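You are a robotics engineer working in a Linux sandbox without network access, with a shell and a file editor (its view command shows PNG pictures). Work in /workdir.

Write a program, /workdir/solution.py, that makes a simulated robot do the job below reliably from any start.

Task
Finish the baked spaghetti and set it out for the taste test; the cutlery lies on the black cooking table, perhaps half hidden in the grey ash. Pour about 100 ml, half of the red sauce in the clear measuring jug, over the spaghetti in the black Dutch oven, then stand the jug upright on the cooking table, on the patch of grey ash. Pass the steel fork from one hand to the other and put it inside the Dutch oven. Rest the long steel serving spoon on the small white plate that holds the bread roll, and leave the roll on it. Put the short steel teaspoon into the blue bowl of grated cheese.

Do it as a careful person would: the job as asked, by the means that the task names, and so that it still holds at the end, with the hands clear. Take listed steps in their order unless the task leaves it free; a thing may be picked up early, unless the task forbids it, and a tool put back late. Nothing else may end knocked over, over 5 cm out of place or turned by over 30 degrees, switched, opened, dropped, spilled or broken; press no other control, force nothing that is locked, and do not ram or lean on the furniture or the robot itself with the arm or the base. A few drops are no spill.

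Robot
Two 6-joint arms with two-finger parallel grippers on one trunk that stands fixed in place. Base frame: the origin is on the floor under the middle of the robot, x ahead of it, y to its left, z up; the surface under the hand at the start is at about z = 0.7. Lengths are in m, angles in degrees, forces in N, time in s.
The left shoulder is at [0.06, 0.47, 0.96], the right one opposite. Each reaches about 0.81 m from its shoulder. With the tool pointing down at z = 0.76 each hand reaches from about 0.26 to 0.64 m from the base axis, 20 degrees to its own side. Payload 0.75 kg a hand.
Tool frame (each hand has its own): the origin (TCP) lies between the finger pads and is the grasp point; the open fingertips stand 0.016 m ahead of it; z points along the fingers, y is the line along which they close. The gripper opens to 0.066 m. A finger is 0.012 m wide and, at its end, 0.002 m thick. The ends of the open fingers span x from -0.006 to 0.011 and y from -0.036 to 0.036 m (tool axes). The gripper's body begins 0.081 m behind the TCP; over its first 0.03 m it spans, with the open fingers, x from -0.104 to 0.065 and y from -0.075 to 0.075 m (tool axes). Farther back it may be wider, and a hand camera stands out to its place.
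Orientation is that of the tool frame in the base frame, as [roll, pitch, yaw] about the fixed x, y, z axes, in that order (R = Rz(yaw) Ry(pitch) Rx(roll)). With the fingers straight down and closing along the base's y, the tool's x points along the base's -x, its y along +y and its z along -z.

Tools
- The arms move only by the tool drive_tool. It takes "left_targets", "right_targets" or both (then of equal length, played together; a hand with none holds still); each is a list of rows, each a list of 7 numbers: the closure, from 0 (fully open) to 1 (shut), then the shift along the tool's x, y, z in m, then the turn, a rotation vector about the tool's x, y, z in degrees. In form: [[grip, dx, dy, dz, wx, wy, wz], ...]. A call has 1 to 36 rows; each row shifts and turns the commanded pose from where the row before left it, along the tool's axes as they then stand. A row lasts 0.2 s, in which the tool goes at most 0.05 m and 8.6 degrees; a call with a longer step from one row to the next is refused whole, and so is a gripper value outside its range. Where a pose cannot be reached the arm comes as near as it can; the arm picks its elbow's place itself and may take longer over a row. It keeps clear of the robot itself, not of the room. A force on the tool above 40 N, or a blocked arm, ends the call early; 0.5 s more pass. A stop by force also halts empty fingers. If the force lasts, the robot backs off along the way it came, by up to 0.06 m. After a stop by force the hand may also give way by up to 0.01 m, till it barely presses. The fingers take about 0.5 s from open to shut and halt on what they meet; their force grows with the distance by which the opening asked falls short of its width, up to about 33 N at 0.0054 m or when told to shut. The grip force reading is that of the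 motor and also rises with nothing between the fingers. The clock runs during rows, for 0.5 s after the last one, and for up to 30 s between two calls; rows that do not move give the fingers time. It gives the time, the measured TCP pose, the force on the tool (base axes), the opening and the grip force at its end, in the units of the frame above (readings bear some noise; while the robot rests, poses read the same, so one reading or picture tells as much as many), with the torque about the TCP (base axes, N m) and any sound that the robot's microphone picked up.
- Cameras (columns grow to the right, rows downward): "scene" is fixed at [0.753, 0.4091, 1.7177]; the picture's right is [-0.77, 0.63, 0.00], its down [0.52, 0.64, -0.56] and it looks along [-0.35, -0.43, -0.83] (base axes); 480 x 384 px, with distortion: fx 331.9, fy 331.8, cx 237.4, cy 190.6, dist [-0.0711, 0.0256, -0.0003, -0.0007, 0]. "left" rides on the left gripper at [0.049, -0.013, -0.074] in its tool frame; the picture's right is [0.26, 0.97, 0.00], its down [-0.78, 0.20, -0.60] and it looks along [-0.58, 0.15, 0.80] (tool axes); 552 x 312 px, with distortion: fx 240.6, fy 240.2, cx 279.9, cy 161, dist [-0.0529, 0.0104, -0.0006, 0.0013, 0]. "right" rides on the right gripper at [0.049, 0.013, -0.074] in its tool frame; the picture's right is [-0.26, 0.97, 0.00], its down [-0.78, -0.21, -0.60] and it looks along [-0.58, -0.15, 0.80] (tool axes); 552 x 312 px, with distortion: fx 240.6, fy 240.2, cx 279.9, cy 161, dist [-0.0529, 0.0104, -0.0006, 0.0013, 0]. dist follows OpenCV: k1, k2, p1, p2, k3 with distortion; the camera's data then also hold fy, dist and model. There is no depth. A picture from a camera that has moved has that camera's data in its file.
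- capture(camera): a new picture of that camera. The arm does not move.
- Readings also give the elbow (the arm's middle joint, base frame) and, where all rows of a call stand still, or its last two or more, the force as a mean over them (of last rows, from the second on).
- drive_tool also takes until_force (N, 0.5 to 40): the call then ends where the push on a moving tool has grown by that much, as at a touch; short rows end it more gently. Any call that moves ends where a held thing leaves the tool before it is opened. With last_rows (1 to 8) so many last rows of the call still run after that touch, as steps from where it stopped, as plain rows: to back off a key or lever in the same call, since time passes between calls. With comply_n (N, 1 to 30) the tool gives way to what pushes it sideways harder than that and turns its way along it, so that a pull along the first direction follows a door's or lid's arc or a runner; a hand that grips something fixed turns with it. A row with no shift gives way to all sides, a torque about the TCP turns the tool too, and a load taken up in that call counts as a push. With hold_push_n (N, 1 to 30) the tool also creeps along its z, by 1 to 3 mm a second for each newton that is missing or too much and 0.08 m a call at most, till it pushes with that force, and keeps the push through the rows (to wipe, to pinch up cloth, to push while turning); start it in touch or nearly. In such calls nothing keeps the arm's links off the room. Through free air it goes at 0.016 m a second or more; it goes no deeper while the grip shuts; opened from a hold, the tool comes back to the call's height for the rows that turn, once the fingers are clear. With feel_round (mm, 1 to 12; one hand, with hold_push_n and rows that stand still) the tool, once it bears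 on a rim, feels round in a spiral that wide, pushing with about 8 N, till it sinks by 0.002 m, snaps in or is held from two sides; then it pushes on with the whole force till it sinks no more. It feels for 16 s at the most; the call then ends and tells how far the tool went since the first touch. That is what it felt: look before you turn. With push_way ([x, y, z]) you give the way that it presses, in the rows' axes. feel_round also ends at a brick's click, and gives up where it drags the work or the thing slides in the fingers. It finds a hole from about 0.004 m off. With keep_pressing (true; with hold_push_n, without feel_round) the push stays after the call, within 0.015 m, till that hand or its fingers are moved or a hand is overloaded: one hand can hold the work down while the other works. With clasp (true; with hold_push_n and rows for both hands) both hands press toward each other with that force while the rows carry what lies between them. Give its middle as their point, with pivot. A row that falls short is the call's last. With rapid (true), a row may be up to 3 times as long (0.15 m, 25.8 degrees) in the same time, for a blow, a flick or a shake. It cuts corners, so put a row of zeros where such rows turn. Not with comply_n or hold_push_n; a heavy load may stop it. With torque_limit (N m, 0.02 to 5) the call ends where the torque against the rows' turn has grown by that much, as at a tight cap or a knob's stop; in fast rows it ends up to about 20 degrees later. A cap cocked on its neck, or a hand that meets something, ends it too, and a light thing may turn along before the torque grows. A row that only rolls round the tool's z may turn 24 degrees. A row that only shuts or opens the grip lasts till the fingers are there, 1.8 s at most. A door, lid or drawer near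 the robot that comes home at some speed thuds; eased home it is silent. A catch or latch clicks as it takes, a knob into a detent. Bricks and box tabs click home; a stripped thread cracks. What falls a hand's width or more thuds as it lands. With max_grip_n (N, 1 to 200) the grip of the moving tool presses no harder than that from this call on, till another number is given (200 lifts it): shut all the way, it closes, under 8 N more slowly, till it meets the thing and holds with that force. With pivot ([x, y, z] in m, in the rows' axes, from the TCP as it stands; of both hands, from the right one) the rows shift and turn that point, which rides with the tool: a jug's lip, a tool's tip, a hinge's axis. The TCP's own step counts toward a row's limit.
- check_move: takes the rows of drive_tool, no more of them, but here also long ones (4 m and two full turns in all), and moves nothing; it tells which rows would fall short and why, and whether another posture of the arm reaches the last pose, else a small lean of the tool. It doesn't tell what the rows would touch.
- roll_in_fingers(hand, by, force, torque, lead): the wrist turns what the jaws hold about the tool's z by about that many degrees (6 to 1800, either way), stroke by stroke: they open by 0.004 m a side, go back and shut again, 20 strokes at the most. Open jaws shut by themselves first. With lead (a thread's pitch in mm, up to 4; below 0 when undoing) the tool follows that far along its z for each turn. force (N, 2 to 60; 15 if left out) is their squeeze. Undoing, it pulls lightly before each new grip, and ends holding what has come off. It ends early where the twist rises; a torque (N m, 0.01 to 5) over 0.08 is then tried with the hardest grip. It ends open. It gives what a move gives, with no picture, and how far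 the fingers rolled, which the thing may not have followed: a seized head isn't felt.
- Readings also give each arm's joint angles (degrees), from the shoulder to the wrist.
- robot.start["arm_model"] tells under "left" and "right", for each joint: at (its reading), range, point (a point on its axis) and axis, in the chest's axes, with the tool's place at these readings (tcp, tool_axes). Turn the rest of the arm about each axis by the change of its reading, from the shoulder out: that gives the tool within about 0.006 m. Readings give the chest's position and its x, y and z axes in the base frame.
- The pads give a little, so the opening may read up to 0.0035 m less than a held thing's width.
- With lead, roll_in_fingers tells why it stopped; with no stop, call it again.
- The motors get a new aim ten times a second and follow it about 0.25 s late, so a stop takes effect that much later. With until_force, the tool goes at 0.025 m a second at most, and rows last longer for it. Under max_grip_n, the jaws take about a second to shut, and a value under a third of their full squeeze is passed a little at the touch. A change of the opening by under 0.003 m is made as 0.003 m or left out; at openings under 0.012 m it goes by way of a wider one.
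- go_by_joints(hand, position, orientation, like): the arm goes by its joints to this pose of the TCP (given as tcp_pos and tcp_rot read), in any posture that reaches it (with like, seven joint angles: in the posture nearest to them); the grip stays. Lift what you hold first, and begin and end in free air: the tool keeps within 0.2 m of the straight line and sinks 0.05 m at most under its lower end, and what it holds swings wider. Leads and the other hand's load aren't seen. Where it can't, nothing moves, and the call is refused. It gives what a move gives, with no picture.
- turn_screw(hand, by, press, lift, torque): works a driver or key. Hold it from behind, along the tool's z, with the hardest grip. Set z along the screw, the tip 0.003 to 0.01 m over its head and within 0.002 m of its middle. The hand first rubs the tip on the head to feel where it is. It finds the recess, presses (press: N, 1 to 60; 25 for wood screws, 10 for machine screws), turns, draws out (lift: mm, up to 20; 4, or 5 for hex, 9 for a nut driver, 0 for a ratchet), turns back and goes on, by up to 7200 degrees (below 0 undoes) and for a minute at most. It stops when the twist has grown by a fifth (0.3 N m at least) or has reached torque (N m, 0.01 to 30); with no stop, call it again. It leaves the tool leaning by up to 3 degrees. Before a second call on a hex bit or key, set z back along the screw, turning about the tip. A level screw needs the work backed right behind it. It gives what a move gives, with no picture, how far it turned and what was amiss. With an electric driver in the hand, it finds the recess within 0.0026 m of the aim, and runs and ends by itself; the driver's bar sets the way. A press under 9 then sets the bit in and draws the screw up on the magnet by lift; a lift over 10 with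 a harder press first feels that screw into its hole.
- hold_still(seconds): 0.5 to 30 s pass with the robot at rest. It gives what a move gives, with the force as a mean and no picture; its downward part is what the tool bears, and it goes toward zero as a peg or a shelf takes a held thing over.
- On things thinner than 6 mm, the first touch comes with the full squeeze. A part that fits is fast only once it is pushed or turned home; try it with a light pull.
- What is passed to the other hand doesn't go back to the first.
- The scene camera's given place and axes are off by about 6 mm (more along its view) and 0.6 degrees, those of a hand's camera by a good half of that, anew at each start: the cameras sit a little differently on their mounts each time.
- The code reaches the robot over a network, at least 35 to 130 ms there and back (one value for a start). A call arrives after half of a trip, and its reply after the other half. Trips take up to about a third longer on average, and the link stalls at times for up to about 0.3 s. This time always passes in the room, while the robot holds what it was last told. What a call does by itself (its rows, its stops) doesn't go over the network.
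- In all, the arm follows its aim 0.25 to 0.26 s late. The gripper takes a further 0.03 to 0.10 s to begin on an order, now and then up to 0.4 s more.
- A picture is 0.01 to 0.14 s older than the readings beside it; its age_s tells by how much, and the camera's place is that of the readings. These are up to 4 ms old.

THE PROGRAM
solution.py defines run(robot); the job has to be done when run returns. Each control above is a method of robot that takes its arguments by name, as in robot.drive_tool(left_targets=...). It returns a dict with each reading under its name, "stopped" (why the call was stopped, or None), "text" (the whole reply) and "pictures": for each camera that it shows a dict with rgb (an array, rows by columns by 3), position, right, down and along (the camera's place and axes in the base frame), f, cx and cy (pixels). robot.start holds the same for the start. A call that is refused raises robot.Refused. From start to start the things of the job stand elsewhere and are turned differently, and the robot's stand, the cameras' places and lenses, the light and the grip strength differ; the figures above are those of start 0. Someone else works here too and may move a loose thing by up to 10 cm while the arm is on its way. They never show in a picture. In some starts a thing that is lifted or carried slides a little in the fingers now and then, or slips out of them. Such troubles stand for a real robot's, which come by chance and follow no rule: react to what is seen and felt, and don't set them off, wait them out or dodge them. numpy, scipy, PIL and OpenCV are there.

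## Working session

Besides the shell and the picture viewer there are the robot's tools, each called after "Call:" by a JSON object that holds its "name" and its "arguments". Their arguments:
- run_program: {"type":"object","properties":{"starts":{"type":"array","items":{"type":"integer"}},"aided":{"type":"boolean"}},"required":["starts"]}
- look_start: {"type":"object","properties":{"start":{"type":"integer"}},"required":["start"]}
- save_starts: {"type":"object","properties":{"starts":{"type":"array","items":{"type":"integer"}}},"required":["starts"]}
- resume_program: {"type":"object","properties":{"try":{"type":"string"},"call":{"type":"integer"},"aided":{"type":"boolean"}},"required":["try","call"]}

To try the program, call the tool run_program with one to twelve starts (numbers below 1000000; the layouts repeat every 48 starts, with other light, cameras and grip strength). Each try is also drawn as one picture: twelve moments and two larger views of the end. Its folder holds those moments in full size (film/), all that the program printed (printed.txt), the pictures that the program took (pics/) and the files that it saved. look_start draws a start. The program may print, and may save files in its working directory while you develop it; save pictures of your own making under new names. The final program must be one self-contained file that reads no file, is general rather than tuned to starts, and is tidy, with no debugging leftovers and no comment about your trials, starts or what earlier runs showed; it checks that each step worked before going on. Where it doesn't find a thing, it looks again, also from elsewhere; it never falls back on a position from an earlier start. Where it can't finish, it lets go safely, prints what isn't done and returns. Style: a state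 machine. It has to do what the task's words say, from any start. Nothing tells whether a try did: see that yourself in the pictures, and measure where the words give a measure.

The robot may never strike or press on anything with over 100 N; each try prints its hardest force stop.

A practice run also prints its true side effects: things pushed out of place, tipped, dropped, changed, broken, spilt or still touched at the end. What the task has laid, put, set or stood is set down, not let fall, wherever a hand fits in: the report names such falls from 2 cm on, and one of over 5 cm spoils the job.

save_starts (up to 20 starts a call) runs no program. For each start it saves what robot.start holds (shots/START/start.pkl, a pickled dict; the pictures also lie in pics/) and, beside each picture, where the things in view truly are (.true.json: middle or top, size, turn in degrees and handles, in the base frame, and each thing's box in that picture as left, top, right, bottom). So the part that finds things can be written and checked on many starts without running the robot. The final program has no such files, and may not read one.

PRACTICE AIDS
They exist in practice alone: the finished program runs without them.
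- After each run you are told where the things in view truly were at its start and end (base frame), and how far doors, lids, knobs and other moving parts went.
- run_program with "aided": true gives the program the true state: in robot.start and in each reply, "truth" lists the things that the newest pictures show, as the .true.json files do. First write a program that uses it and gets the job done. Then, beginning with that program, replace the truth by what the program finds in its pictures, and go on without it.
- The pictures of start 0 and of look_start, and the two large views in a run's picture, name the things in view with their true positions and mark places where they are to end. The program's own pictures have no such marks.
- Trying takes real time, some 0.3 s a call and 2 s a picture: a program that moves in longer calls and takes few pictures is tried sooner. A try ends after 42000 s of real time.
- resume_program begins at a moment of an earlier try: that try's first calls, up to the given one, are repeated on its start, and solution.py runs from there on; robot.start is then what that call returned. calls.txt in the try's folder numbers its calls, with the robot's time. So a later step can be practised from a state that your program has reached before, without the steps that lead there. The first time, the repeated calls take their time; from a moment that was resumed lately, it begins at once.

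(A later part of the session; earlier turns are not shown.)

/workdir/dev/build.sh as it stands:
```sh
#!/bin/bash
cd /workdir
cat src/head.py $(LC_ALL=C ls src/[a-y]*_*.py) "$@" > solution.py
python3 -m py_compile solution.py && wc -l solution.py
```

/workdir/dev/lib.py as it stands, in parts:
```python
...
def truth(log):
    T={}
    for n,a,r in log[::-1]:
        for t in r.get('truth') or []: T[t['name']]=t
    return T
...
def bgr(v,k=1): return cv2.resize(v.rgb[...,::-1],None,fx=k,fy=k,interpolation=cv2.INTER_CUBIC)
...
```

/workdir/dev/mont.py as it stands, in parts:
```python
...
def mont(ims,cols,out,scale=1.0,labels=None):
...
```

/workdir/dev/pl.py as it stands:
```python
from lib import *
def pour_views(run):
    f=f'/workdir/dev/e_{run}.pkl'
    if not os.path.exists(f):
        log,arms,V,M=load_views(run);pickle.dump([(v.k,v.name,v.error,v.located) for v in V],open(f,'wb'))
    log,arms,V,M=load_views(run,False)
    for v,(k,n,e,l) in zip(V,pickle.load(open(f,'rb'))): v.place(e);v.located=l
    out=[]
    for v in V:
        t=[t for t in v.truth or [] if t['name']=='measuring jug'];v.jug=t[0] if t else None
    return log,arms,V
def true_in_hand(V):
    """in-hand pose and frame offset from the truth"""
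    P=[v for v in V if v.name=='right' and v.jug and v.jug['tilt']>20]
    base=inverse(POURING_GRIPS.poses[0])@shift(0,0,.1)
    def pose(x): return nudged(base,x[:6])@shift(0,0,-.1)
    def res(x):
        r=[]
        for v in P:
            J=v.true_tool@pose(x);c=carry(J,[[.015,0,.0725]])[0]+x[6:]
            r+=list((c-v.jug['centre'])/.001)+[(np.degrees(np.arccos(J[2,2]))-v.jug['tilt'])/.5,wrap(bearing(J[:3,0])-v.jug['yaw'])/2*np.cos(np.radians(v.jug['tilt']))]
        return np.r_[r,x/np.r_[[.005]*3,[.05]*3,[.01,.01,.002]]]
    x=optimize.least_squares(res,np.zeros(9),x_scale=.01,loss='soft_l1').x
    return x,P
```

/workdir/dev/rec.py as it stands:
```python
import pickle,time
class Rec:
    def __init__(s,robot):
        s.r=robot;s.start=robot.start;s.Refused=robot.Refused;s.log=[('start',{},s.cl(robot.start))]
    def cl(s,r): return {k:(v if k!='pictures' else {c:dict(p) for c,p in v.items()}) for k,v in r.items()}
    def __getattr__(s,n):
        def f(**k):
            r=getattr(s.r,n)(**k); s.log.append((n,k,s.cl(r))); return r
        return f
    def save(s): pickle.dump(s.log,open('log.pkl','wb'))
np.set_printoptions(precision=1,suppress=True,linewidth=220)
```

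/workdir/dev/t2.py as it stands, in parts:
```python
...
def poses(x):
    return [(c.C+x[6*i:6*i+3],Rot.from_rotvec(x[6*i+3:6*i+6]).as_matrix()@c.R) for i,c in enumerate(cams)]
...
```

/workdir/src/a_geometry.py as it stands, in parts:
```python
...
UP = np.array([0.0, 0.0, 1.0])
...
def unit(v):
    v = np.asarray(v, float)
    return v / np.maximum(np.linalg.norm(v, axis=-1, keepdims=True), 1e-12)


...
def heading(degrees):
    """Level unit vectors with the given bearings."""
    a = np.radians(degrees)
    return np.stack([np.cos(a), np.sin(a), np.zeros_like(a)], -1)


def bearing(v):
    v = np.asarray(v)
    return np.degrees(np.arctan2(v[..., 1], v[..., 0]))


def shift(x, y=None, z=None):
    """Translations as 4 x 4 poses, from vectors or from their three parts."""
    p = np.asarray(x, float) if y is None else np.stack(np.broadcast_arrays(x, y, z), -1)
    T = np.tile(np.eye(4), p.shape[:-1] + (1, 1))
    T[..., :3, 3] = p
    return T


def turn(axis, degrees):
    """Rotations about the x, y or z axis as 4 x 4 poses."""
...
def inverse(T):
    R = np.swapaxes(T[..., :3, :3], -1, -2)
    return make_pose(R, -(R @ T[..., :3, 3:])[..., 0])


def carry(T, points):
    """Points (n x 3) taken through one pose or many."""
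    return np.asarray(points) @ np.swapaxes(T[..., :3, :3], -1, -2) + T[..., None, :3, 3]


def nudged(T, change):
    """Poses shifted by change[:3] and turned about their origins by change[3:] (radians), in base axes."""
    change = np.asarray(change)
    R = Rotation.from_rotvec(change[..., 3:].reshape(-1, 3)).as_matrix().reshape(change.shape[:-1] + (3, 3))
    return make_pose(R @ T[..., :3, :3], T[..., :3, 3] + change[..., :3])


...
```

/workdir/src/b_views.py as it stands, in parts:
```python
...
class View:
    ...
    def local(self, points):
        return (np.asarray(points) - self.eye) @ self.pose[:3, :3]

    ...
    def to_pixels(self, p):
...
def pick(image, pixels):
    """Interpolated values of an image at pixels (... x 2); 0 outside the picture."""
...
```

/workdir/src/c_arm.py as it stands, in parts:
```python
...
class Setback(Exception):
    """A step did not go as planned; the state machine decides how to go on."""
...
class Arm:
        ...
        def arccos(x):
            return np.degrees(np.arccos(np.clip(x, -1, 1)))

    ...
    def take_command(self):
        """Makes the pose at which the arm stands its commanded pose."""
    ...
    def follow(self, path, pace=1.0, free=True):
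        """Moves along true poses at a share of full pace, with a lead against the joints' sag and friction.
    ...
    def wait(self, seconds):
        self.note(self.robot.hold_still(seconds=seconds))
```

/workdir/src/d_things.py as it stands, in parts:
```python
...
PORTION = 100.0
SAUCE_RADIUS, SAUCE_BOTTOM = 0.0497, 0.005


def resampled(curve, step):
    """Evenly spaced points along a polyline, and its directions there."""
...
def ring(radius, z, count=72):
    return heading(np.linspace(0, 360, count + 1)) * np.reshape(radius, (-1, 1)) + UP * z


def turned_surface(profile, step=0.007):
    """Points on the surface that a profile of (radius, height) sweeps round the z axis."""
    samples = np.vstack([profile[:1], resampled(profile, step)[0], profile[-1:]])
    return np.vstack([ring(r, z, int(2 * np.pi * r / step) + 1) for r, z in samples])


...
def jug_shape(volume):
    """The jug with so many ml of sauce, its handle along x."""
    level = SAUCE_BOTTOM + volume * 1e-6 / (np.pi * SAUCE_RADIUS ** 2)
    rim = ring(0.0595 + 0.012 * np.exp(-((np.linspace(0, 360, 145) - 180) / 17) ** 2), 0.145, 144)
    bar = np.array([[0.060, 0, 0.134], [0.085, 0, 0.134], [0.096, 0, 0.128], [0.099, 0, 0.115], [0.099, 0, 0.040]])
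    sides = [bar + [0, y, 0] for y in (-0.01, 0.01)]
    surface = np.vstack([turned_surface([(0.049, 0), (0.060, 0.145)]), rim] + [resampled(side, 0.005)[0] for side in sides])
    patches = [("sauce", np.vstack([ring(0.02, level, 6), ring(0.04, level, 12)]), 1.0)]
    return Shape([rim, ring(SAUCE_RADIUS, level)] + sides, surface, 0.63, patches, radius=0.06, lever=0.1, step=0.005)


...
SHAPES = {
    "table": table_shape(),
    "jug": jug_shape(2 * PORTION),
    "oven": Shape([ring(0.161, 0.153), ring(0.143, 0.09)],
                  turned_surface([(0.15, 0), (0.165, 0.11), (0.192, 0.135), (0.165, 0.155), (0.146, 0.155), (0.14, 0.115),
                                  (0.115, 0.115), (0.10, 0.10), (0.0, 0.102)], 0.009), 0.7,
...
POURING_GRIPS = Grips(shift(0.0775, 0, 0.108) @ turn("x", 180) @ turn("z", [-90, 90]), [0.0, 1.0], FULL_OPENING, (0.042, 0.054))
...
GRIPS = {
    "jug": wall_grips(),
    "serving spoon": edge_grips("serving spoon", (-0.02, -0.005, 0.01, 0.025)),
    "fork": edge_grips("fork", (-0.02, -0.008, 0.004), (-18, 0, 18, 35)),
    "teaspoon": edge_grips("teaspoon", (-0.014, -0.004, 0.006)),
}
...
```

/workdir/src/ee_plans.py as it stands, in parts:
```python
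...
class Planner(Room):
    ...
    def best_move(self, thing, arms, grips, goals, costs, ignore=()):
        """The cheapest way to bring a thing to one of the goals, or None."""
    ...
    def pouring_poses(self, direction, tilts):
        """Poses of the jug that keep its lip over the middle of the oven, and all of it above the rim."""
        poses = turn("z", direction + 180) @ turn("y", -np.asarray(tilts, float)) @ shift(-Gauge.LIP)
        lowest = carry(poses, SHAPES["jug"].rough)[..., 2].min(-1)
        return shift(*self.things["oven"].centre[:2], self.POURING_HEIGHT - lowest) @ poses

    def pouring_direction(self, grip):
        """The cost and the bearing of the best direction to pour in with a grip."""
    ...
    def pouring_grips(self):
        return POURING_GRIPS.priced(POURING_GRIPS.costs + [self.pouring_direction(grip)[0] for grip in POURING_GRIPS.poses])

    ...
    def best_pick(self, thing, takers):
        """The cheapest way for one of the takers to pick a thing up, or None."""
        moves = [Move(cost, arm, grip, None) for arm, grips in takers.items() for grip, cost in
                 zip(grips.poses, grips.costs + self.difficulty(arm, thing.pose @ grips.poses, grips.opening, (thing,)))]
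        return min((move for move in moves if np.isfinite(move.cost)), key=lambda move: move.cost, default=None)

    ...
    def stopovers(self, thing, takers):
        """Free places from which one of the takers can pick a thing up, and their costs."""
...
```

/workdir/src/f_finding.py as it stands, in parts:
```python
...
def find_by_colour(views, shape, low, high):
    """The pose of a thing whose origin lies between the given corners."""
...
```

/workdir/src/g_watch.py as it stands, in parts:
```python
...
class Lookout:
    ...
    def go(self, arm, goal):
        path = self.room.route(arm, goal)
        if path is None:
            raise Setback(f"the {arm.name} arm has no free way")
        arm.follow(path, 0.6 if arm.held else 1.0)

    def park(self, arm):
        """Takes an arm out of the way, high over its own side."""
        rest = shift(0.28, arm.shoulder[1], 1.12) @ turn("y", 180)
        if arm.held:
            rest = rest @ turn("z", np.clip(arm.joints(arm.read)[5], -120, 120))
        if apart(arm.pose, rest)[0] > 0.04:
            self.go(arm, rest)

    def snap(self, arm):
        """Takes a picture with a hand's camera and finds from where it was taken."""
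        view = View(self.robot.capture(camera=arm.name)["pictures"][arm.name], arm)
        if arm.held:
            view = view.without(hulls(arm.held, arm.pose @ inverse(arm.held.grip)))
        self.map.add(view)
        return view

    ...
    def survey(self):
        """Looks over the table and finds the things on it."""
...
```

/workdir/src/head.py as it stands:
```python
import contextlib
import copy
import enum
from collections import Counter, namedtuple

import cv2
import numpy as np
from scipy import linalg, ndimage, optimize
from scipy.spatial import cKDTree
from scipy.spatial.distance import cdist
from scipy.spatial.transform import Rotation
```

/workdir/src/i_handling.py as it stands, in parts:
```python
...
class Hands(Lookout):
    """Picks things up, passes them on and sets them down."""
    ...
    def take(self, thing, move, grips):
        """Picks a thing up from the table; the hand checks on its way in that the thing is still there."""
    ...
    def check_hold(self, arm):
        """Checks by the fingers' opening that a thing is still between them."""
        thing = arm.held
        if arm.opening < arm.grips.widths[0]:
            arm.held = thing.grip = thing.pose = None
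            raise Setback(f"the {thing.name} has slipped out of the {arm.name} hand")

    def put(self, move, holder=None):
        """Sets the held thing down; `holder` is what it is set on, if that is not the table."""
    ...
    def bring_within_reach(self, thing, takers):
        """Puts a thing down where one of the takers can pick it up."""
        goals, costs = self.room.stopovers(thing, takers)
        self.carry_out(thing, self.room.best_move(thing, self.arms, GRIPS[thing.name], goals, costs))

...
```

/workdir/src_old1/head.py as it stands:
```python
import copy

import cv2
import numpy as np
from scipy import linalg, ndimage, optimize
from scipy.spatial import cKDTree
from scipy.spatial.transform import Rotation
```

```bash
cd /workdir && export OMP_NUM_THREADS=1 OPENBLAS_NUM_THREADS=1 && cat > src/h_sauce.py <<'E'


# ------------------------------------------------------------------ measuring the sauce

class Gauge:
    """Measures the sauce in the held jug by fitting its outline in the pictures of the hand's camera.

    The unknowns are the shift and the turn of the jug in the hand, and the volume (ml).
    """

    SPOUT, WEIR = np.array([-0.0715, 0.0, 0.145]), np.array([-0.063, 0.0, 0.145])
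    HEIGHTS = np.linspace(SAUCE_BOTTOM, 0.145, 141)
    SPREAD = np.r_[0.003, 0.0025, 0.003, np.radians([1.0, 2.0, 1.0]), 200.0]
    POINT_WEIGHT = 0.35

    def __init__(self, grip, volume):
        self.in_hand = inverse(grip) @ shift(0, 0, 0.1)
        self.state = np.r_[np.zeros(6), volume]

    @property
    def volume(self):
        return self.state[-1]

    @property
    def grip(self):
        return inverse(self.jug_in_hand(self.state))

    def jug_in_hand(self, state):
        return nudged(self.in_hand, state[:6]) @ shift(0, 0, -0.1)

    @classmethod
    def volume_under(cls, up, level):
        """The volume inside the jug below a plane, which is given in the jug's frame."""
        radii = sauce_radius(cls.HEIGHTS)
        chord = np.clip((level - up[2] * cls.HEIGHTS) / (max(np.hypot(up[0], up[1]), 0.02) * radii), -1, 1)
        areas = radii ** 2 * (np.arccos(-chord) + chord * np.sqrt(1 - chord ** 2))
        return (areas[1:] + areas[:-1]).sum() / 2 * (cls.HEIGHTS[1] - cls.HEIGHTS[0]) * 1e6

    @classmethod
    def tilt_for(cls, volume):
        """The tilt at which the jug keeps just this volume."""
        def kept(tilt):
            up = turn("y", tilt)[:3, 2]
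            return cls.volume_under(up, up @ cls.WEIR)
        return optimize.brentq(lambda tilt: kept(tilt) - np.clip(volume, 5, 900), 0, 89)

    def body(self, up, volume):
        """Points on the edges of the sauce, in the jug's frame."""
        level = optimize.brentq(lambda level: self.volume_under(up, level) - np.clip(volume, 5, 900), -0.1, 0.2)
        depth, radius = level - up[2] * SAUCE_BOTTOM, sauce_radius(SAUCE_BOTTOM)
        wet = np.degrees(np.arccos(np.clip(-depth / max(np.hypot(up[0], up[1]) * radius, 1e-6), -1, 1)))
        outward = heading(bearing(-up) + np.linspace(-wet, wet, 61))
        foot, wall = radius * outward + SAUCE_BOTTOM * UP, UP + SAUCE_FLARE * outward
        rise = np.clip((level - foot @ up) / np.maximum(wall @ up, 1e-3), 0, self.HEIGHTS[-1])
        return np.vstack([foot, foot + rise[:, None] * wall])

    def outline(self, view, state):
        """The corners of the sauce's outline as slopes of the camera's rays, and the sides' outward normals."""
        jug = view.true_tool @ self.jug_in_hand(state)
        points = view.local(carry(jug, self.body(jug[2, :3], state[-1])))
        slopes = points[:, :2] / points[:, 2:]
        corners = slopes[cv2.convexHull(slopes.astype(np.float32), returnPoints=False)[:, 0]]
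        return corners, unit(np.roll(corners, -1, 0) - corners) @ [[0, -1], [1, 0]]

    def border(self, view, state, reach):
        """Where the red ends in the picture, sought within `reach` pixels across the expected outline."""
        corners, _ = self.outline(view, state)
        points, tangents = resampled(np.vstack([corners, corners[:1]]), 4 / view.K[0, 0])
        offsets = np.arange(-reach - 2, reach + 2.1, 0.5) / view.K[0, 0]
        lines = points[:, None] + offsets[:, None] * (tangents @ [[0, -1], [1, 0]])[:, None]
        pixels = view.to_pixels(np.dstack([lines, np.ones(lines.shape[:2])]))
        red = pick(cv2.GaussianBlur(view.rgb.astype(np.float32) @ np.float32([1, -2, 1]), (0, 0), 0.8), pixels)
        clear = pick(view.open_view, pixels) > 0.99
        drop = (red[:, :-6] - red[:, 6:]) * (clear[:, :-6] & clear[:, 6:])
        best = drop.argmax(1)
        weight = np.maximum(drop - 0.6 * drop.max(1, keepdims=True), 0) * (np.abs(np.arange(drop.shape[1]) - best[:, None]) < 6)
        found = (weight[..., None] * lines[:, 3:-3]).sum(1) / (weight.sum(1)[:, None] + 1e-9)
        sure = (drop.max(1) > 0.2 * np.percentile(red[:, :4], 75)) & (clear.mean(1) > 0.8)
        return found[sure]

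    def fit(self, views, trust=1.0):
        """Updates the unknowns from pictures of one and the same volume. The higher the trust, the less
        the jug is taken to have moved in the hand. Returns the length of outline (pixels) that fits in each."""
        before = self.state

        def misses(state, borders):
            parts = []
            for view, border in zip(views, borders):
                corners, normals = self.outline(view, state)
                parts.append((border @ normals.T - (corners * normals).sum(1)).max(1) * view.K[0, 0])
            return parts

        def residuals(state, borders, scale):
            miss = np.concatenate(misses(state, borders))
            softened = np.sign(miss) * scale * np.sqrt(np.log1p((miss / scale) ** 2))
            return np.r_[self.POINT_WEIGHT * softened, (state - before) / self.SPREAD * np.r_[[trust] * 6, 1]]

        for reach in (20, 12, 6, 3):
            borders = [self.border(view, self.state, reach) for view in views]
            self.state = optimize.least_squares(residuals, self.state, args=(borders, reach / 3), x_scale=self.SPREAD, max_nfev=15).x
        return [4 * int((np.abs(miss) < 1).sum()) for miss in misses(self.state, borders)]
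E
python3 - <<'E'
p='src/d_things.py';s=open(p).read()
s=s.replace('''SAUCE_RADIUS, SAUCE_BOTTOM = 0.0497, 0.005
''','''JUG_FOOT, SAUCE_BOTTOM, SAUCE_FLARE = 0.049, 0.004, 0.052


def sauce_radius(z):
    return JUG_FOOT + SAUCE_FLARE * z
''')
s=s.replace("level = SAUCE_BOTTOM + volume * 1e-6 / (np.pi * SAUCE_RADIUS ** 2)","level = SAUCE_BOTTOM + volume * 1e-6 / (np.pi * sauce_radius(0.015) ** 2)")
s=s.replace("turned_surface([(0.049, 0), (0.060, 0.145)])","turned_surface([(JUG_FOOT, 0), (0.060, 0.145)])").replace("ring(SAUCE_RADIUS, level)","ring(sauce_radius(level), level)")
open(p,'w').write(s)
p='src/f_finding.py';s=open(p).read();s=s.replace('SAUCE_RADIUS','JUG_FOOT');open(p,'w').write(s)
p='src/ee_plans.py';s=open(p).read();s=s.replace('Gauge.LIP','Gauge.SPOUT');open(p,'w').write(s)
E
cat > dev/t37.py <<'E'
from pl import *
for run in sys.argv[1:]:
    log,arms,V=pour_views(run);x,P=true_in_hand(V);U=np.r_[[1e3]*3,[57.3]*3]
    g=Gauge(POURING_GRIPS.poses[0],200);g.state[2]=.004;g.state[3]=-.03
    n=g.fit(P[:2]);print('true',x[:6]*U,'fit',g.state[:6]*U,round(g.volume),n)
    for v in P[2:-3]:
        n=g.fit([v],5);t=np.degrees(np.arccos((v.true_tool@inverse(g.grip))[2,2]));print(f"{v.jug['tilt']}/{t:.0f}:{g.volume:.0f}({Gauge.tilt_for(g.volume)-t:.1f})",end=' ')
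    n=g.fit(P[-3:-1],2);print('\nafter',g.state[:6]*U,round(g.volume),n)
E
python3 dev/t37.py 013_start0 013_start12
```

```text
true [-0.6  0.4  4.6 -1.2 -1.1  1.1] fit [ 3.7  0.7  5.5 -1.6  0.3 -0. ] 215 [320, 384]
61/61:195(5.4) 65/66:193(1.1) 65/66:197(0.8) 65/66:196(0.9) 67/67:192(-0.4) 67/67:181(0.1) 67/67:177(0.2) 68/69:162(-0.2) 68/69:156(0.2) 68/69:148(0.7) 70/70:149(-1.1) 70/70:139(-0.4) 70/70:129(0.1) 71/72:121(-0.6) 71/72:113(-0.2) 71/72:108(0.2) 73/73:103(-1.2) 73/73:99(-0.9) 73/74:94(-0.6) 75/75:86(-1.7) 75/75:77(-0.8) 75/75:73(-0.6) 
after [ 3.4  0.8  5.7 -1.6  0.4 -0. ] 89 [304, 300]
true [ 0.  -1.2  5.7 -2.6 -1.1  1.6] fit [ 4.8 -1.8  4.4 -2.8 -2.1 -0. ] 210 [340, 344]
63/63:193(3.9) 61/61:190(5.8) 61/61:190(5.7) 61/61:193(5.6) 63/63:188(4.1) 63/63:191(3.9) 63/63:191(3.9) 64/64:194(2.7) 64/64:196(2.4) 64/64:200(2.1) 66/66:183(1.4) 66/66:188(1.1) 66/66:182(1.3) 67/67:181(0.1) 67/67:168(0.8) 67/67:164(0.9) 68/69:162(-0.1) 69/69:149(0.6) 69/69:141(1.1) 70/70:140(-0.2) 70/70:130(0.3) 70/70:126(0.6) 72/72:121(-0.6) 72/72:114(-0.1) 72/72:105(0.4) 73/73:102(-1.0) 73/73:93(-0.4) 73/74:87(-0.1) 
after [ 4.8 -1.7  5.2 -2.7 -2.3 -0. ] 98 [304, 296]
```

```bash
cd /workdir && export OMP_NUM_THREADS=1 OPENBLAS_NUM_THREADS=1 && cat > src/ii_pouring.py <<'E'


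class Pouring:
    """One visit of the jug to the oven. The jug is tipped to the tilt at which it keeps the wanted volume,
    and back to lesser tilts, at which the sauce is measured."""

    MEASURING_TILTS = (34, 50)

    def __init__(self, hands):
        self.hands, self.arm, self.jug = hands, hands.right, hands.things["jug"]
        self.direction = hands.room.pouring_direction(self.jug.grip)[1]
        if self.direction is None:
            raise Setback("the jug cannot be tipped over the oven")
        self.gauge = Gauge(self.jug.grip, hands.sauce)
        self.tilt, self.lead = 0.0, 0.0

    def path(self, tilts):
        return self.hands.room.pouring_poses(self.direction, tilts) @ self.jug.grip

    def tip(self, tilt, pace):
        self.arm.follow(self.path(np.linspace(self.tilt, tilt, int(abs(tilt - self.tilt)) + 2)), pace)
        self.tilt = tilt
        self.hands.check_hold(self.arm)

    def measure(self):
        views = []
        for tilt in sorted(self.MEASURING_TILTS, key=lambda tilt: abs(tilt - self.tilt)):
            self.tip(tilt, 0.3)
            self.arm.wait(1.0)
            views.append(self.hands.snap(self.arm))
        if min(self.gauge.fit(views)) < 120:
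            raise Setback("the sauce in the jug cannot be measured")
        self.jug.grip, self.jug.shape, self.hands.sauce = self.gauge.grip, jug_shape(self.gauge.volume), self.gauge.volume

    def pour_down_to(self, volume):
        tilt = Gauge.tilt_for(volume) + self.lead
        self.tip(Gauge.tilt_for(self.gauge.volume) + self.lead - 6, 0.25)
        self.tip(tilt, 0.06)
        self.arm.wait(5.0)
        self.measure()
        self.lead = np.clip(tilt - Gauge.tilt_for(self.gauge.volume), -5, 5)
E
cat > dev/exp8.py <<'E'
import time,traceback
def run(robot):
    robot=Rec(robot)
    try: exp(robot)
    except Exception: print(traceback.format_exc()[-700:])
    finally: robot.save()
def exp(robot):
    W=Hands(robot);P=W.room;L,R=W.arms;W.sauce=200
    for a in W.arms: a.take_command()
    W.survey()
    J=W.things['jug'];G=P.pouring_grips();m=P.best_pick(J,{R:G})
    if m is None: W.bring_within_reach(J,{R:G});m=P.best_pick(J,{R:G})
    W.take(J,m,G)
    old=P.pouring_poses
    P.pouring_poses=lambda d,t: shift(0,.23,.01)@old(d,t)
    p=Pouring(W);W.go(R,p.path([0])[0]);p.measure();full=W.sauce;keep=full/2 if SPILL==.5 else 0
    U=np.r_[[1e3]*3,[57.3]*3,1];print(p.direction,p.gauge.state*U)
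    for k in range(4):
        if W.sauce<keep+7: break
        if not keep: p.tip(60,.25);p.tip(90,.08);R.wait(10);R.wait(10);W.snap(R);p.tip(45,.3);W.snap(R);break
        aim=keep+(15 if k==0 else 0);p.pour_down_to(aim);print(round(aim),p.gauge.state*U,round(p.lead,1))
    print('poured',round(full-W.sauce))
    p.tip(0,.5)
    goals,costs=P.stopovers(J,{L:GRIPS['jug']});W.put(P.best_move(J,W.arms,G,goals,costs));W.park(R)
E
(cat dev/exp8.py; echo "SPILL=.5") > dev/tmp_exp.py; dev/build.sh dev/rec.py dev/tmp_exp.py
```

```text
1836 solution.py
```

Call:
{"name": "run_program", "arguments": {"starts": [0,12,23], "aided": true}}

```text
start 0: the program ran to its end; ended at 240 s after 89 calls; force stops 0; side effects: spilled 101 ml or g; something was spilt; picture: runs/014_start0/film.png
truly, at the start (base frame, m): measuring jug middle [0.263, -0.01, 0.772], turned -81.0 degrees; dutch oven middle [0.361, -0.349, 0.777], turned -74.0 degrees; cooking table coal spot top [0.4, 0.18, 0.7], turned -90.0 degrees; fork middle [0.284, 0.351, 0.711], turned -3.0 degrees; serving spoon middle [0.362, 0.163, 0.711], turned 14.0 degrees; bread plate middle [0.48, 0.0, 0.71], turned -90.0 degrees; teaspoon middle [0.28, 0.265, 0.707], turned 0.0 degrees; parmesan bowl middle [0.511, 0.356, 0.728], turned -50.0 degrees; cheesy meatball middle [0.332, -0.217, 0.799]; plain meatball middle [0.3, -0.227, 0.791]; cheesy meatball middle [0.276, -0.257, 0.801]; baked spaghetti serving middle [0.336, -0.24, 0.769]; baked spaghetti serving middle [0.394, -0.243, 0.767]; cheesy meatball middle [0.25, -0.279, 0.792]; baked spaghetti serving middle [0.288, -0.26, 0.768]; wire bail middle [0.453, -0.326, 0.835], turned to -0.0 degrees (shut 0.0, open 90.0)
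truly, at the end (base frame, m): measuring jug middle [0.294, -0.018, 0.772], turned -91.0 degrees; dutch oven middle [0.361, -0.349, 0.777], turned -74.0 degrees; cooking table coal spot top [0.4, 0.18, 0.7], turned -90.0 degrees; fork middle [0.284, 0.351, 0.711], turned -3.0 degrees; serving spoon middle [0.362, 0.163, 0.711], turned 14.0 degrees; bread plate middle [0.48, 0.0, 0.71], turned -90.0 degrees; teaspoon middle [0.28, 0.265, 0.707], turned 0.0 degrees; parmesan bowl middle [0.511, 0.356, 0.728], turned -50.0 degrees; cheesy meatball middle [0.324, -0.46, 0.787]; cheesy meatball middle [0.241, -0.396, 0.786]; plain meatball middle [0.391, -0.468, 0.787]; baked spaghetti serving middle [0.325, -0.449, 0.766]; wire bail middle [0.453, -0.326, 0.835], turned to -0.0 degrees (shut 0.0, open 90.0); baked spaghetti serving middle [0.259, -0.382, 0.768]; baked spaghetti serving middle [0.329, -0.381, 0.77]; cheesy meatball middle [0.25, -0.279, 0.792]
truly, parts that move: wire bail turns from 0 (shut) to 90 (open) degrees: -0 at the start, -0 to -0 on the way, -0 at the end
310 [  4.3   1.8   3.3  -1.6  -0.6  -0.  211.8]
121 [  4.    1.7   3.9  -2.   -0.6  -0.  134.4] 0.9
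106 [  4.    1.4   4.4  -2.2  -0.5  -0.  113.2] 1.4
106 [  3.9   1.4   4.6  -2.2  -0.4  -0.  105.8] 1.4
poured 106

start 12: the program ran to its end; ended at 150 s after 57 calls; force stops 0; side effects: measuring jug is still touched; picture: runs/014_start12/film.png
truly, at the start (base frame, m): measuring jug middle [0.365, -0.03, 0.772], turned 180.0 degrees; dutch oven middle [0.497, -0.31, 0.777], turned -95.0 degrees; cooking table coal spot top [0.5, 0.18, 0.7], turned -90.0 degrees; fork middle [0.504, 0.309, 0.711], turned 82.0 degrees; serving spoon middle [0.46, 0.11, 0.711], turned 0.0 degrees; bread plate middle [0.58, 0.0, 0.71], turned -90.0 degrees; teaspoon middle [0.406, 0.219, 0.707], turned -50.0 degrees; parmesan bowl middle [0.599, 0.261, 0.728], turned 2.0 degrees; cheesy meatball middle [0.418, -0.204, 0.792]; cheesy meatball middle [0.451, -0.193, 0.801]; plain meatball middle [0.484, -0.174, 0.791]; cheesy meatball middle [0.368, -0.311, 0.786]; baked spaghetti serving middle [0.415, -0.238, 0.765]; cheesy meatball middle [0.517, -0.177, 0.799]; baked spaghetti serving middle [0.461, -0.201, 0.768]; baked spaghetti serving middle [0.39, -0.304, 0.768]
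truly, at the end (base frame, m): measuring jug middle [0.364, -0.038, 0.788], turned 177.0 degrees; dutch oven middle [0.497, -0.31, 0.777], turned -95.0 degrees; cooking table coal spot top [0.5, 0.18, 0.7], turned -90.0 degrees; fork middle [0.504, 0.309, 0.711], turned 82.0 degrees; serving spoon middle [0.46, 0.11, 0.711], turned 0.0 degrees; bread plate middle [0.58, 0.0, 0.71], turned -90.0 degrees; teaspoon middle [0.406, 0.219, 0.707], turned -50.0 degrees; parmesan bowl middle [0.599, 0.261, 0.728], turned 2.0 degrees; cheesy meatball middle [0.418, -0.204, 0.792]; cheesy meatball middle [0.451, -0.193, 0.801]; baked spaghetti serving middle [0.461, -0.201, 0.768]; baked spaghetti serving middle [0.415, -0.238, 0.765]; cheesy meatball middle [0.517, -0.177, 0.799]; baked spaghetti serving middle [0.513, -0.199, 0.769]; cheesy meatball middle [0.368, -0.311, 0.786]; baked spaghetti serving middle [0.39, -0.304, 0.768]
truly, parts that move: wire bail turns from 0 (shut) to 90 (open) degrees: -0 at the start, -0 to -0 on the way, -0 at the end
Traceback (most recent call last):
  File "solution.py", line 1815, in run
    try: exp(robot)
         ~~~^^^^^^^
  File "solution.py", line 1827, in exp
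    p=Pouring(W);W.go(R,p.path([0])[0]);p.measure();full=W.sauce;keep=full/2 if SPILL==.5 else 0
  File "solution.py", line 1772, in __init__
    raise Setback("the jug cannot be tipped over the oven")
<run_path>.Setback: the jug cannot be tipped over the oven

start 23: the program ran to its end; ended at 103 s after 46 calls; force stops 0; side effects: measuring jug is still touched; picture: runs/014_start23/film.png
truly, at the start (base frame, m): measuring jug middle [0.365, -0.08, 0.772], turned 180.0 degrees; dutch oven middle [0.517, -0.354, 0.777], turned 94.0 degrees; cooking table coal spot top [0.5, 0.13, 0.7], turned -90.0 degrees; fork middle [0.369, 0.249, 0.711], turned -122.0 degrees; serving spoon middle [0.46, 0.06, 0.711], turned 0.0 degrees; bread plate middle [0.58, -0.05, 0.71], turned -90.0 degrees; teaspoon middle [0.419, 0.12, 0.707], turned 3.0 degrees; parmesan bowl middle [0.617, 0.226, 0.728], turned 8.0 degrees; wire bail middle [0.422, -0.358, 0.835], turned to -0.0 degrees (shut 0.0, open 90.0); cheesy meatball middle [0.399, -0.306, 0.79]; plain meatball middle [0.512, -0.231, 0.787]; baked spaghetti serving middle [0.42, -0.301, 0.763]; baked spaghetti serving middle [0.484, -0.251, 0.765]; baked spaghetti serving middle [0.408, -0.364, 0.768]; baked spaghetti serving middle [0.494, -0.312, 0.767]; cheesy meatball middle [0.576, -0.253, 0.787]
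truly, at the end (base frame, m): measuring jug middle [0.355, -0.084, 0.792], turned 178.0 degrees; dutch oven middle [0.517, -0.354, 0.777], turned 94.0 degrees; cooking table coal spot top [0.5, 0.13, 0.7], turned -90.0 degrees; fork middle [0.369, 0.249, 0.711], turned -122.0 degrees; serving spoon middle [0.46, 0.06, 0.711], turned 0.0 degrees; bread plate middle [0.58, -0.05, 0.71], turned -90.0 degrees; teaspoon middle [0.419, 0.12, 0.707], turned 3.0 degrees; parmesan bowl middle [0.617, 0.226, 0.728], turned 8.0 degrees; cheesy meatball middle [0.399, -0.306, 0.79]; baked spaghetti serving middle [0.484, -0.251, 0.765]; baked spaghetti serving middle [0.42, -0.301, 0.763]; plain meatball middle [0.512, -0.231, 0.787]; bread roll middle [0.58, -0.05, 0.73]; wire bail middle [0.422, -0.358, 0.835], turned to -0.0 degrees (shut 0.0, open 90.0); baked spaghetti serving middle [0.408, -0.364, 0.768]; baked spaghetti serving middle [0.494, -0.312, 0.767]
truly, parts that move: wire bail turns from 0 (shut) to 90 (open) degrees: -0 at the start, -0 to -0 on the way, -0 at the end
Traceback (most recent call last):
  File "solution.py", line 1815, in run
    try: exp(robot)
         ~~~^^^^^^^
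  File "solution.py", line 1827, in exp
    p=Pouring(W);W.go(R,p.path([0])[0]);p.measure();full=W.sauce;keep=full/2 if SPILL==.5 else 0
  File "solution.py", line 1772, in __init__
    raise Setback("the jug cannot be tipped over the oven")
<run_path>.Setback: the jug cannot be tipped over the oven
```

```bash
cd /workdir && python3 - <<'E'
p='dev/exp8.py';s=open(p).read()
s=s.replace("    P.pouring_poses=lambda d,t: shift(0,.23,.01)@old(d,t)\n","""    for off in ((-.13,.2),(-.2,.13),(-.1,.24),(-.24,0),(0,.23),(-.1,-.22)):
        P.pouring_poses=lambda d,t: shift(*off,.02)@old(d,t)
        if P.pouring_direction(J.grip)[1] is not None: break
""")
open(p,'w').write(s)
E
(cat dev/exp8.py; echo "SPILL=.5") > dev/tmp_exp.py; dev/build.sh dev/rec.py dev/tmp_exp.py
```

```text
1838 solution.py
```

Call:
{"name": "run_program", "arguments": {"starts": [12,15,28], "aided": true}}

```text
start 12: the program ran to its end; ended at 268 s after 98 calls; force stops 0; side effects: spilled 102 ml or g; something was spilt; picture: runs/015_start12/film.png
truly, at the start (base frame, m): measuring jug middle [0.365, -0.03, 0.772], turned 180.0 degrees; dutch oven middle [0.497, -0.31, 0.777], turned -95.0 degrees; cooking table coal spot top [0.5, 0.18, 0.7], turned -90.0 degrees; fork middle [0.504, 0.309, 0.711], turned 82.0 degrees; serving spoon middle [0.46, 0.11, 0.711], turned 0.0 degrees; bread plate middle [0.58, 0.0, 0.71], turned -90.0 degrees; teaspoon middle [0.406, 0.219, 0.707], turned -50.0 degrees; parmesan bowl middle [0.599, 0.261, 0.728], turned 2.0 degrees; cheesy meatball middle [0.418, -0.204, 0.792]; cheesy meatball middle [0.451, -0.193, 0.801]; plain meatball middle [0.484, -0.174, 0.791]; cheesy meatball middle [0.368, -0.311, 0.786]; baked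 spaghetti serving middle [0.415, -0.238, 0.765]; cheesy meatball middle [0.517, -0.177, 0.799]; baked spaghetti serving middle [0.461, -0.201, 0.768]; baked spaghetti serving middle [0.39, -0.304, 0.768]
truly, at the end (base frame, m): measuring jug middle [0.362, -0.026, 0.772], turned 178.0 degrees; dutch oven middle [0.497, -0.31, 0.777], turned -95.0 degrees; cooking table coal spot top [0.5, 0.18, 0.7], turned -90.0 degrees; fork middle [0.504, 0.309, 0.711], turned 82.0 degrees; serving spoon middle [0.46, 0.11, 0.711], turned 0.0 degrees; bread plate middle [0.58, 0.0, 0.71], turned -90.0 degrees; teaspoon middle [0.406, 0.219, 0.707], turned -50.0 degrees; parmesan bowl middle [0.599, 0.261, 0.728], turned 2.0 degrees; cheesy meatball middle [0.422, -0.4, 0.787]; cheesy meatball middle [0.368, -0.311, 0.786]; baked spaghetti serving middle [0.428, -0.39, 0.766]; plain meatball middle [0.482, -0.432, 0.787]; baked spaghetti serving middle [0.39, -0.304, 0.768]; baked spaghetti serving middle [0.456, -0.328, 0.77]; baked spaghetti serving middle [0.512, -0.417, 0.765]; baked spaghetti serving middle [0.513, -0.355, 0.767]
truly, parts that move: wire bail turns from 0 (shut) to 90 (open) degrees: -0 at the start, -0 to -0 on the way, -0 at the end
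310 [  5.5  -0.7   1.5  -2.   -1.3  -0.  207.6]
119 [  5.4  -1.3   3.1  -2.5  -1.4  -0.  126.4] 0.5
104 [  5.5  -1.7   3.6  -2.6  -1.2  -0.  110.8] 1.0
104 [  5.2  -2.    4.3  -2.7  -1.1  -0.  103.7] 1.0
poured 104

start 15: the program ran to its end; ended at 332 s after 128 calls; force stops 0; side effects: spilled 103 ml or g; something was spilt; picture: runs/015_start15/film.png
truly, at the start (base frame, m): measuring jug middle [0.265, -0.03, 0.772], turned 180.0 degrees; dutch oven middle [0.412, -0.376, 0.777], turned -29.0 degrees; cooking table coal spot top [0.4, 0.18, 0.7], turned -90.0 degrees; fork middle [0.33, 0.386, 0.711], turned 0.0 degrees; serving spoon middle [0.36, 0.11, 0.711], turned 0.0 degrees; bread plate middle [0.48, 0.0, 0.71], turned -90.0 degrees; teaspoon middle [0.39, 0.226, 0.707], turned 98.0 degrees; parmesan bowl middle [0.498, 0.259, 0.728], turned -113.0 degrees; cheesy meatball middle [0.362, -0.495, 0.786]; cheesy meatball middle [0.466, -0.48, 0.787]; wire bail middle [0.46, -0.293, 0.835], turned to -0.0 degrees (shut 0.0, open 90.0); cheesy meatball middle [0.287, -0.372, 0.801]; baked spaghetti serving middle [0.413, -0.421, 0.77]; baked spaghetti serving middle [0.364, -0.472, 0.768]; cheesy meatball middle [0.284, -0.407, 0.792]; plain meatball middle [0.518, -0.438, 0.787]
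truly, at the end (base frame, m): measuring jug middle [0.282, -0.041, 0.772], turned -124.0 degrees; dutch oven middle [0.412, -0.376, 0.777], turned -29.0 degrees; cooking table coal spot top [0.4, 0.18, 0.7], turned -90.0 degrees; fork middle [0.33, 0.386, 0.711], turned 0.0 degrees; serving spoon middle [0.36, 0.11, 0.711], turned 0.0 degrees; bread plate middle [0.48, 0.0, 0.71], turned -90.0 degrees; teaspoon middle [0.39, 0.226, 0.707], turned 98.0 degrees; parmesan bowl middle [0.498, 0.259, 0.728], turned -113.0 degrees; cheesy meatball middle [0.287, -0.372, 0.801]; cheesy meatball middle [0.284, -0.407, 0.792]; cheesy meatball middle [0.362, -0.495, 0.786]; plain meatball middle [0.282, -0.334, 0.791]; baked spaghetti serving middle [0.314, -0.423, 0.765]; cheesy meatball middle [0.297, -0.305, 0.799]; baked spaghetti serving middle [0.364, -0.472, 0.768]; baked spaghetti serving middle [0.297, -0.366, 0.768]
truly, parts that move: wire bail turns from 0 (shut) to 90 (open) degrees: -0 at the start, -0 to -0 on the way, -0 at the end
310 [  7.6  -1.2   2.5  -1.9  -1.   -0.  207.9]
119 [  7.   -1.9   3.6  -2.2  -0.8  -0.  129.6] 0.7
104 [  6.9  -2.5   4.3  -2.4  -0.7  -0.  114.2] 1.4
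104 [  6.8  -2.7   4.6  -2.3  -0.6  -0.  103.4] 1.4
poured 104

start 28: the program ran to its end; ended at 234 s after 87 calls; force stops 0; side effects: spilled 100 ml or g; something was spilt; picture: runs/015_start28/film.png
truly, at the start (base frame, m): measuring jug middle [0.365, -0.08, 0.772], turned 180.0 degrees; dutch oven middle [0.472, -0.449, 0.777], turned -17.0 degrees; cooking table coal spot top [0.5, 0.13, 0.7], turned -90.0 degrees; fork middle [0.335, 0.266, 0.711], turned -101.0 degrees; serving spoon middle [0.566, 0.09, 0.711], turned -175.0 degrees; bread plate middle [0.58, -0.05, 0.71], turned -90.0 degrees; teaspoon middle [0.458, 0.203, 0.707], turned -154.0 degrees; parmesan bowl middle [0.644, 0.304, 0.728], turned -53.0 degrees; wire bail middle [0.502, -0.359, 0.835], turned to -0.0 degrees (shut 0.0, open 90.0); cheesy meatball middle [0.345, -0.403, 0.799]; baked spaghetti serving middle [0.448, -0.34, 0.769]; baked spaghetti serving middle [0.4, -0.364, 0.767]; plain meatball middle [0.337, -0.434, 0.791]; baked spaghetti serving middle [0.501, -0.343, 0.768]; baked spaghetti serving middle [0.367, -0.411, 0.769]; baked spaghetti serving middle [0.462, -0.405, 0.77]
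truly, at the end (base frame, m): measuring jug middle [0.36, -0.075, 0.772], turned -179.0 degrees; dutch oven middle [0.472, -0.449, 0.777], turned -17.0 degrees; cooking table coal spot top [0.5, 0.13, 0.7], turned -90.0 degrees; fork middle [0.335, 0.266, 0.711], turned -101.0 degrees; serving spoon middle [0.566, 0.09, 0.711], turned -175.0 degrees; bread plate middle [0.58, -0.05, 0.71], turned -90.0 degrees; teaspoon middle [0.458, 0.203, 0.707], turned -154.0 degrees; parmesan bowl middle [0.644, 0.304, 0.728], turned -53.0 degrees; cheesy meatball middle [0.349, -0.471, 0.801]; cheesy meatball middle [0.345, -0.403, 0.799]; plain meatball middle [0.337, -0.434, 0.791]; cheesy meatball middle [0.353, -0.505, 0.792]; baked spaghetti serving middle [0.358, -0.462, 0.768]; baked spaghetti serving middle [0.367, -0.411, 0.769]; baked spaghetti serving middle [0.385, -0.515, 0.765]; wire bail middle [0.502, -0.359, 0.835], turned to -0.0 degrees (shut 0.0, open 90.0)
truly, parts that move: wire bail turns from 0 (shut) to 90 (open) degrees: -0 at the start, -0 to -0 on the way, -0 at the end
290 [  0.8   1.1   3.1  -1.   -0.7  -0.  210.8]
120 [  0.7   0.9   4.   -1.4  -0.5  -0.  133.4] 0.9
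105 [  0.6   0.5   4.2  -1.5  -0.5  -0.  106.4] 0.9
poured 104
```

```bash
cd /workdir && export OMP_NUM_THREADS=1 OPENBLAS_NUM_THREADS=1 && sed -i 's/JUG_FOOT, SAUCE_BOTTOM, SAUCE_FLARE = 0.049, 0.004, 0.052/JUG_FOOT, SAUCE_BOTTOM, SAUCE_FLARE = 0.049, 0.0048, 0.052/' src/d_things.py && cat > dev/t33.py <<'E'
from pl import *
ims=[]
for run in ('012_start0','012_start23'):
    log,arms,V=pour_views(run)
    T=truth(log);H=[v for v in V if v.name!='scene'];pl=find_by_colour(H[:9],SHAPES['plate'],(.3,-.2),(.68,.2));off=(pl[:3,3]-T['bread plate']['centre'])*[1,1,0]
    print(run,'off',off*1e3)
    for v in H:
        t=[t for t in v.truth if t['name']=='fork']
        if not t or t[0]['centre'][2]<.78: continue
        t=t[0];c=np.array(t['centre'])+off;h=np.array(t['handles'][0])+off
        print(v.k,v.name,v.located,'centre',carry(inverse(v.true_tool),[c])[0]*1e3,'axis',unit(c-h)@v.true_tool[:3,:3]*100,t.get('tilt'),t['yaw'],c*1e3)
        if len(ims)<9: ims.append(bgr(v))
mont(ims,3,'dev/v.png',1)
E
python3 dev/t33.py
```

```text
012_start0 off [-3.3  0.1 -0. ]
48 left True centre [ 6.  -0.1  8.4] axis [-89.3   1.9 -44.9] 55 155.0 [365.7  89.1 803. ]
57 right True centre [69.4 13.  71.9] axis [99.2 12.8 -0.2] 55 154.0 [368.7  87.1 811. ]
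61 right True centre [68.9 11.7 32. ] axis [98.7 16.1  1.5] 55 154.0 [368.7  87.1 812. ]
63 right True centre [69.1 11.8 -2.7] axis [99.  14.4  0.6] 55 154.0 [368.7  87.1 813. ]
012_start23 off [-8.1  5.3 -0. ]
46 left True centre [ 6.7 -2.2  5.5] axis [-98.8   0.4 -15.3] 55 -25.0 [422.9  92.3 804. ]
57 right True centre [-71.6  14.8  74.2] axis [-99.3  11.8   0.5] 55 -25.0 [423.9  91.3 806. ]
61 right True centre [-73.2  12.4  34.4] axis [-99.2  12.6  -0.4] 55 -25.0 [423.9  91.3 807. ]
64 right True centre [-73.6  11.2  -2.9] axis [-98.8  15.3  -3.5] 55 -25.0 [423.9  90.3 808. ]
77 right False centre [-75.9   9.9  -5.2] axis [-99.4  10.1   3.3] 91 78.0 [ 498.9 -355.7  889. ]
83 right False centre [-73.    8.9 100. ] axis [-99.3  10.2  -6.8] 83 78.0 [ 501.9 -351.7  802. ]
85 right False centre [ 19.2  -8.8 160.8] axis [-57.1  76.8  29.2] 83 78.0 [ 501.9 -351.7  802. ]
94 left True centre [ 54.6 414.8  -8.1] axis [  8.1 -99.6  -3.7] 83 78.0 [ 501.9 -351.7  802. ]
100 left True centre [ 50.5 416.9 -49.9] axis [  9.  -99.5  -3.4] 83 78.0 [ 501.9 -351.7  802. ]
105 left True centre [ 51.1 417.4 -81.2] axis [  9.  -99.5  -4. ] 83 78.0 [ 501.9 -351.7  802. ]
111 left True centre [-222.3  544.6  -13.1] axis [ 55.7 -82.9  -4.4] 83 78.0 [ 501.9 -351.7  802. ]
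121 left False centre [ 117.2 -547.5 -106.5] axis [-47.9  83.   28.7] 83 78.0 [ 501.9 -351.7  802. ]
124 left False centre [ 117.3 -552.  -153.9] axis [-47.4  83.2  28.7] 83 78.0 [ 501.9 -351.7  802. ]
127 left False centre [ 117.2 -549.7 -188.2] axis [-47.4  83.   29.3] 83 78.0 [ 501.9 -351.7  802. ]
134 left False centre [-304.6   -5.2  210.9] axis [ 77.1   6.6 -63.4] 83 78.0 [ 501.9 -351.7  802. ]
140 left True centre [-333.4  -15.9  249.8] axis [ 75.7   7.7 -64.9] 83 78.0 [ 501.9 -351.7  802. ]
142 left True centre [ 89.4 344.1 131.5] axis [-12.7 -98.6 -10.6] 83 78.0 [ 501.9 -351.7  802. ]
148 left True centre [ -97.6 -479.8   40.9] axis [-13.8  98.9   5.4] 83 78.0 [ 501.9 -351.7  802. ]
150 left True centre [-101.3 -480.6   -7.6] axis [-13.1  99.    5.5] 83 78.0 [ 501.9 -351.7  802. ]
152 left False centre [-103.8 -479.4  -30.3] axis [-12.6  99.1   4.5] 83 78.0 [ 501.9 -351.7  802. ]
158 left True centre [-461.1 -379.4  142.3] axis [ 79.2  56.  -24.1] 83 78.0 [ 501.9 -351.7  802. ]
167 left True centre [-476.6 -376.6  167. ] axis [ 79.3  55.4 -25.5] 83 78.0 [ 501.9 -351.7  802. ]
169 left False centre [-332.6 -449.1  387.8] axis [ 53.8  65.  -53.7] 83 78.0 [ 501.9 -351.7  802. ]
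```

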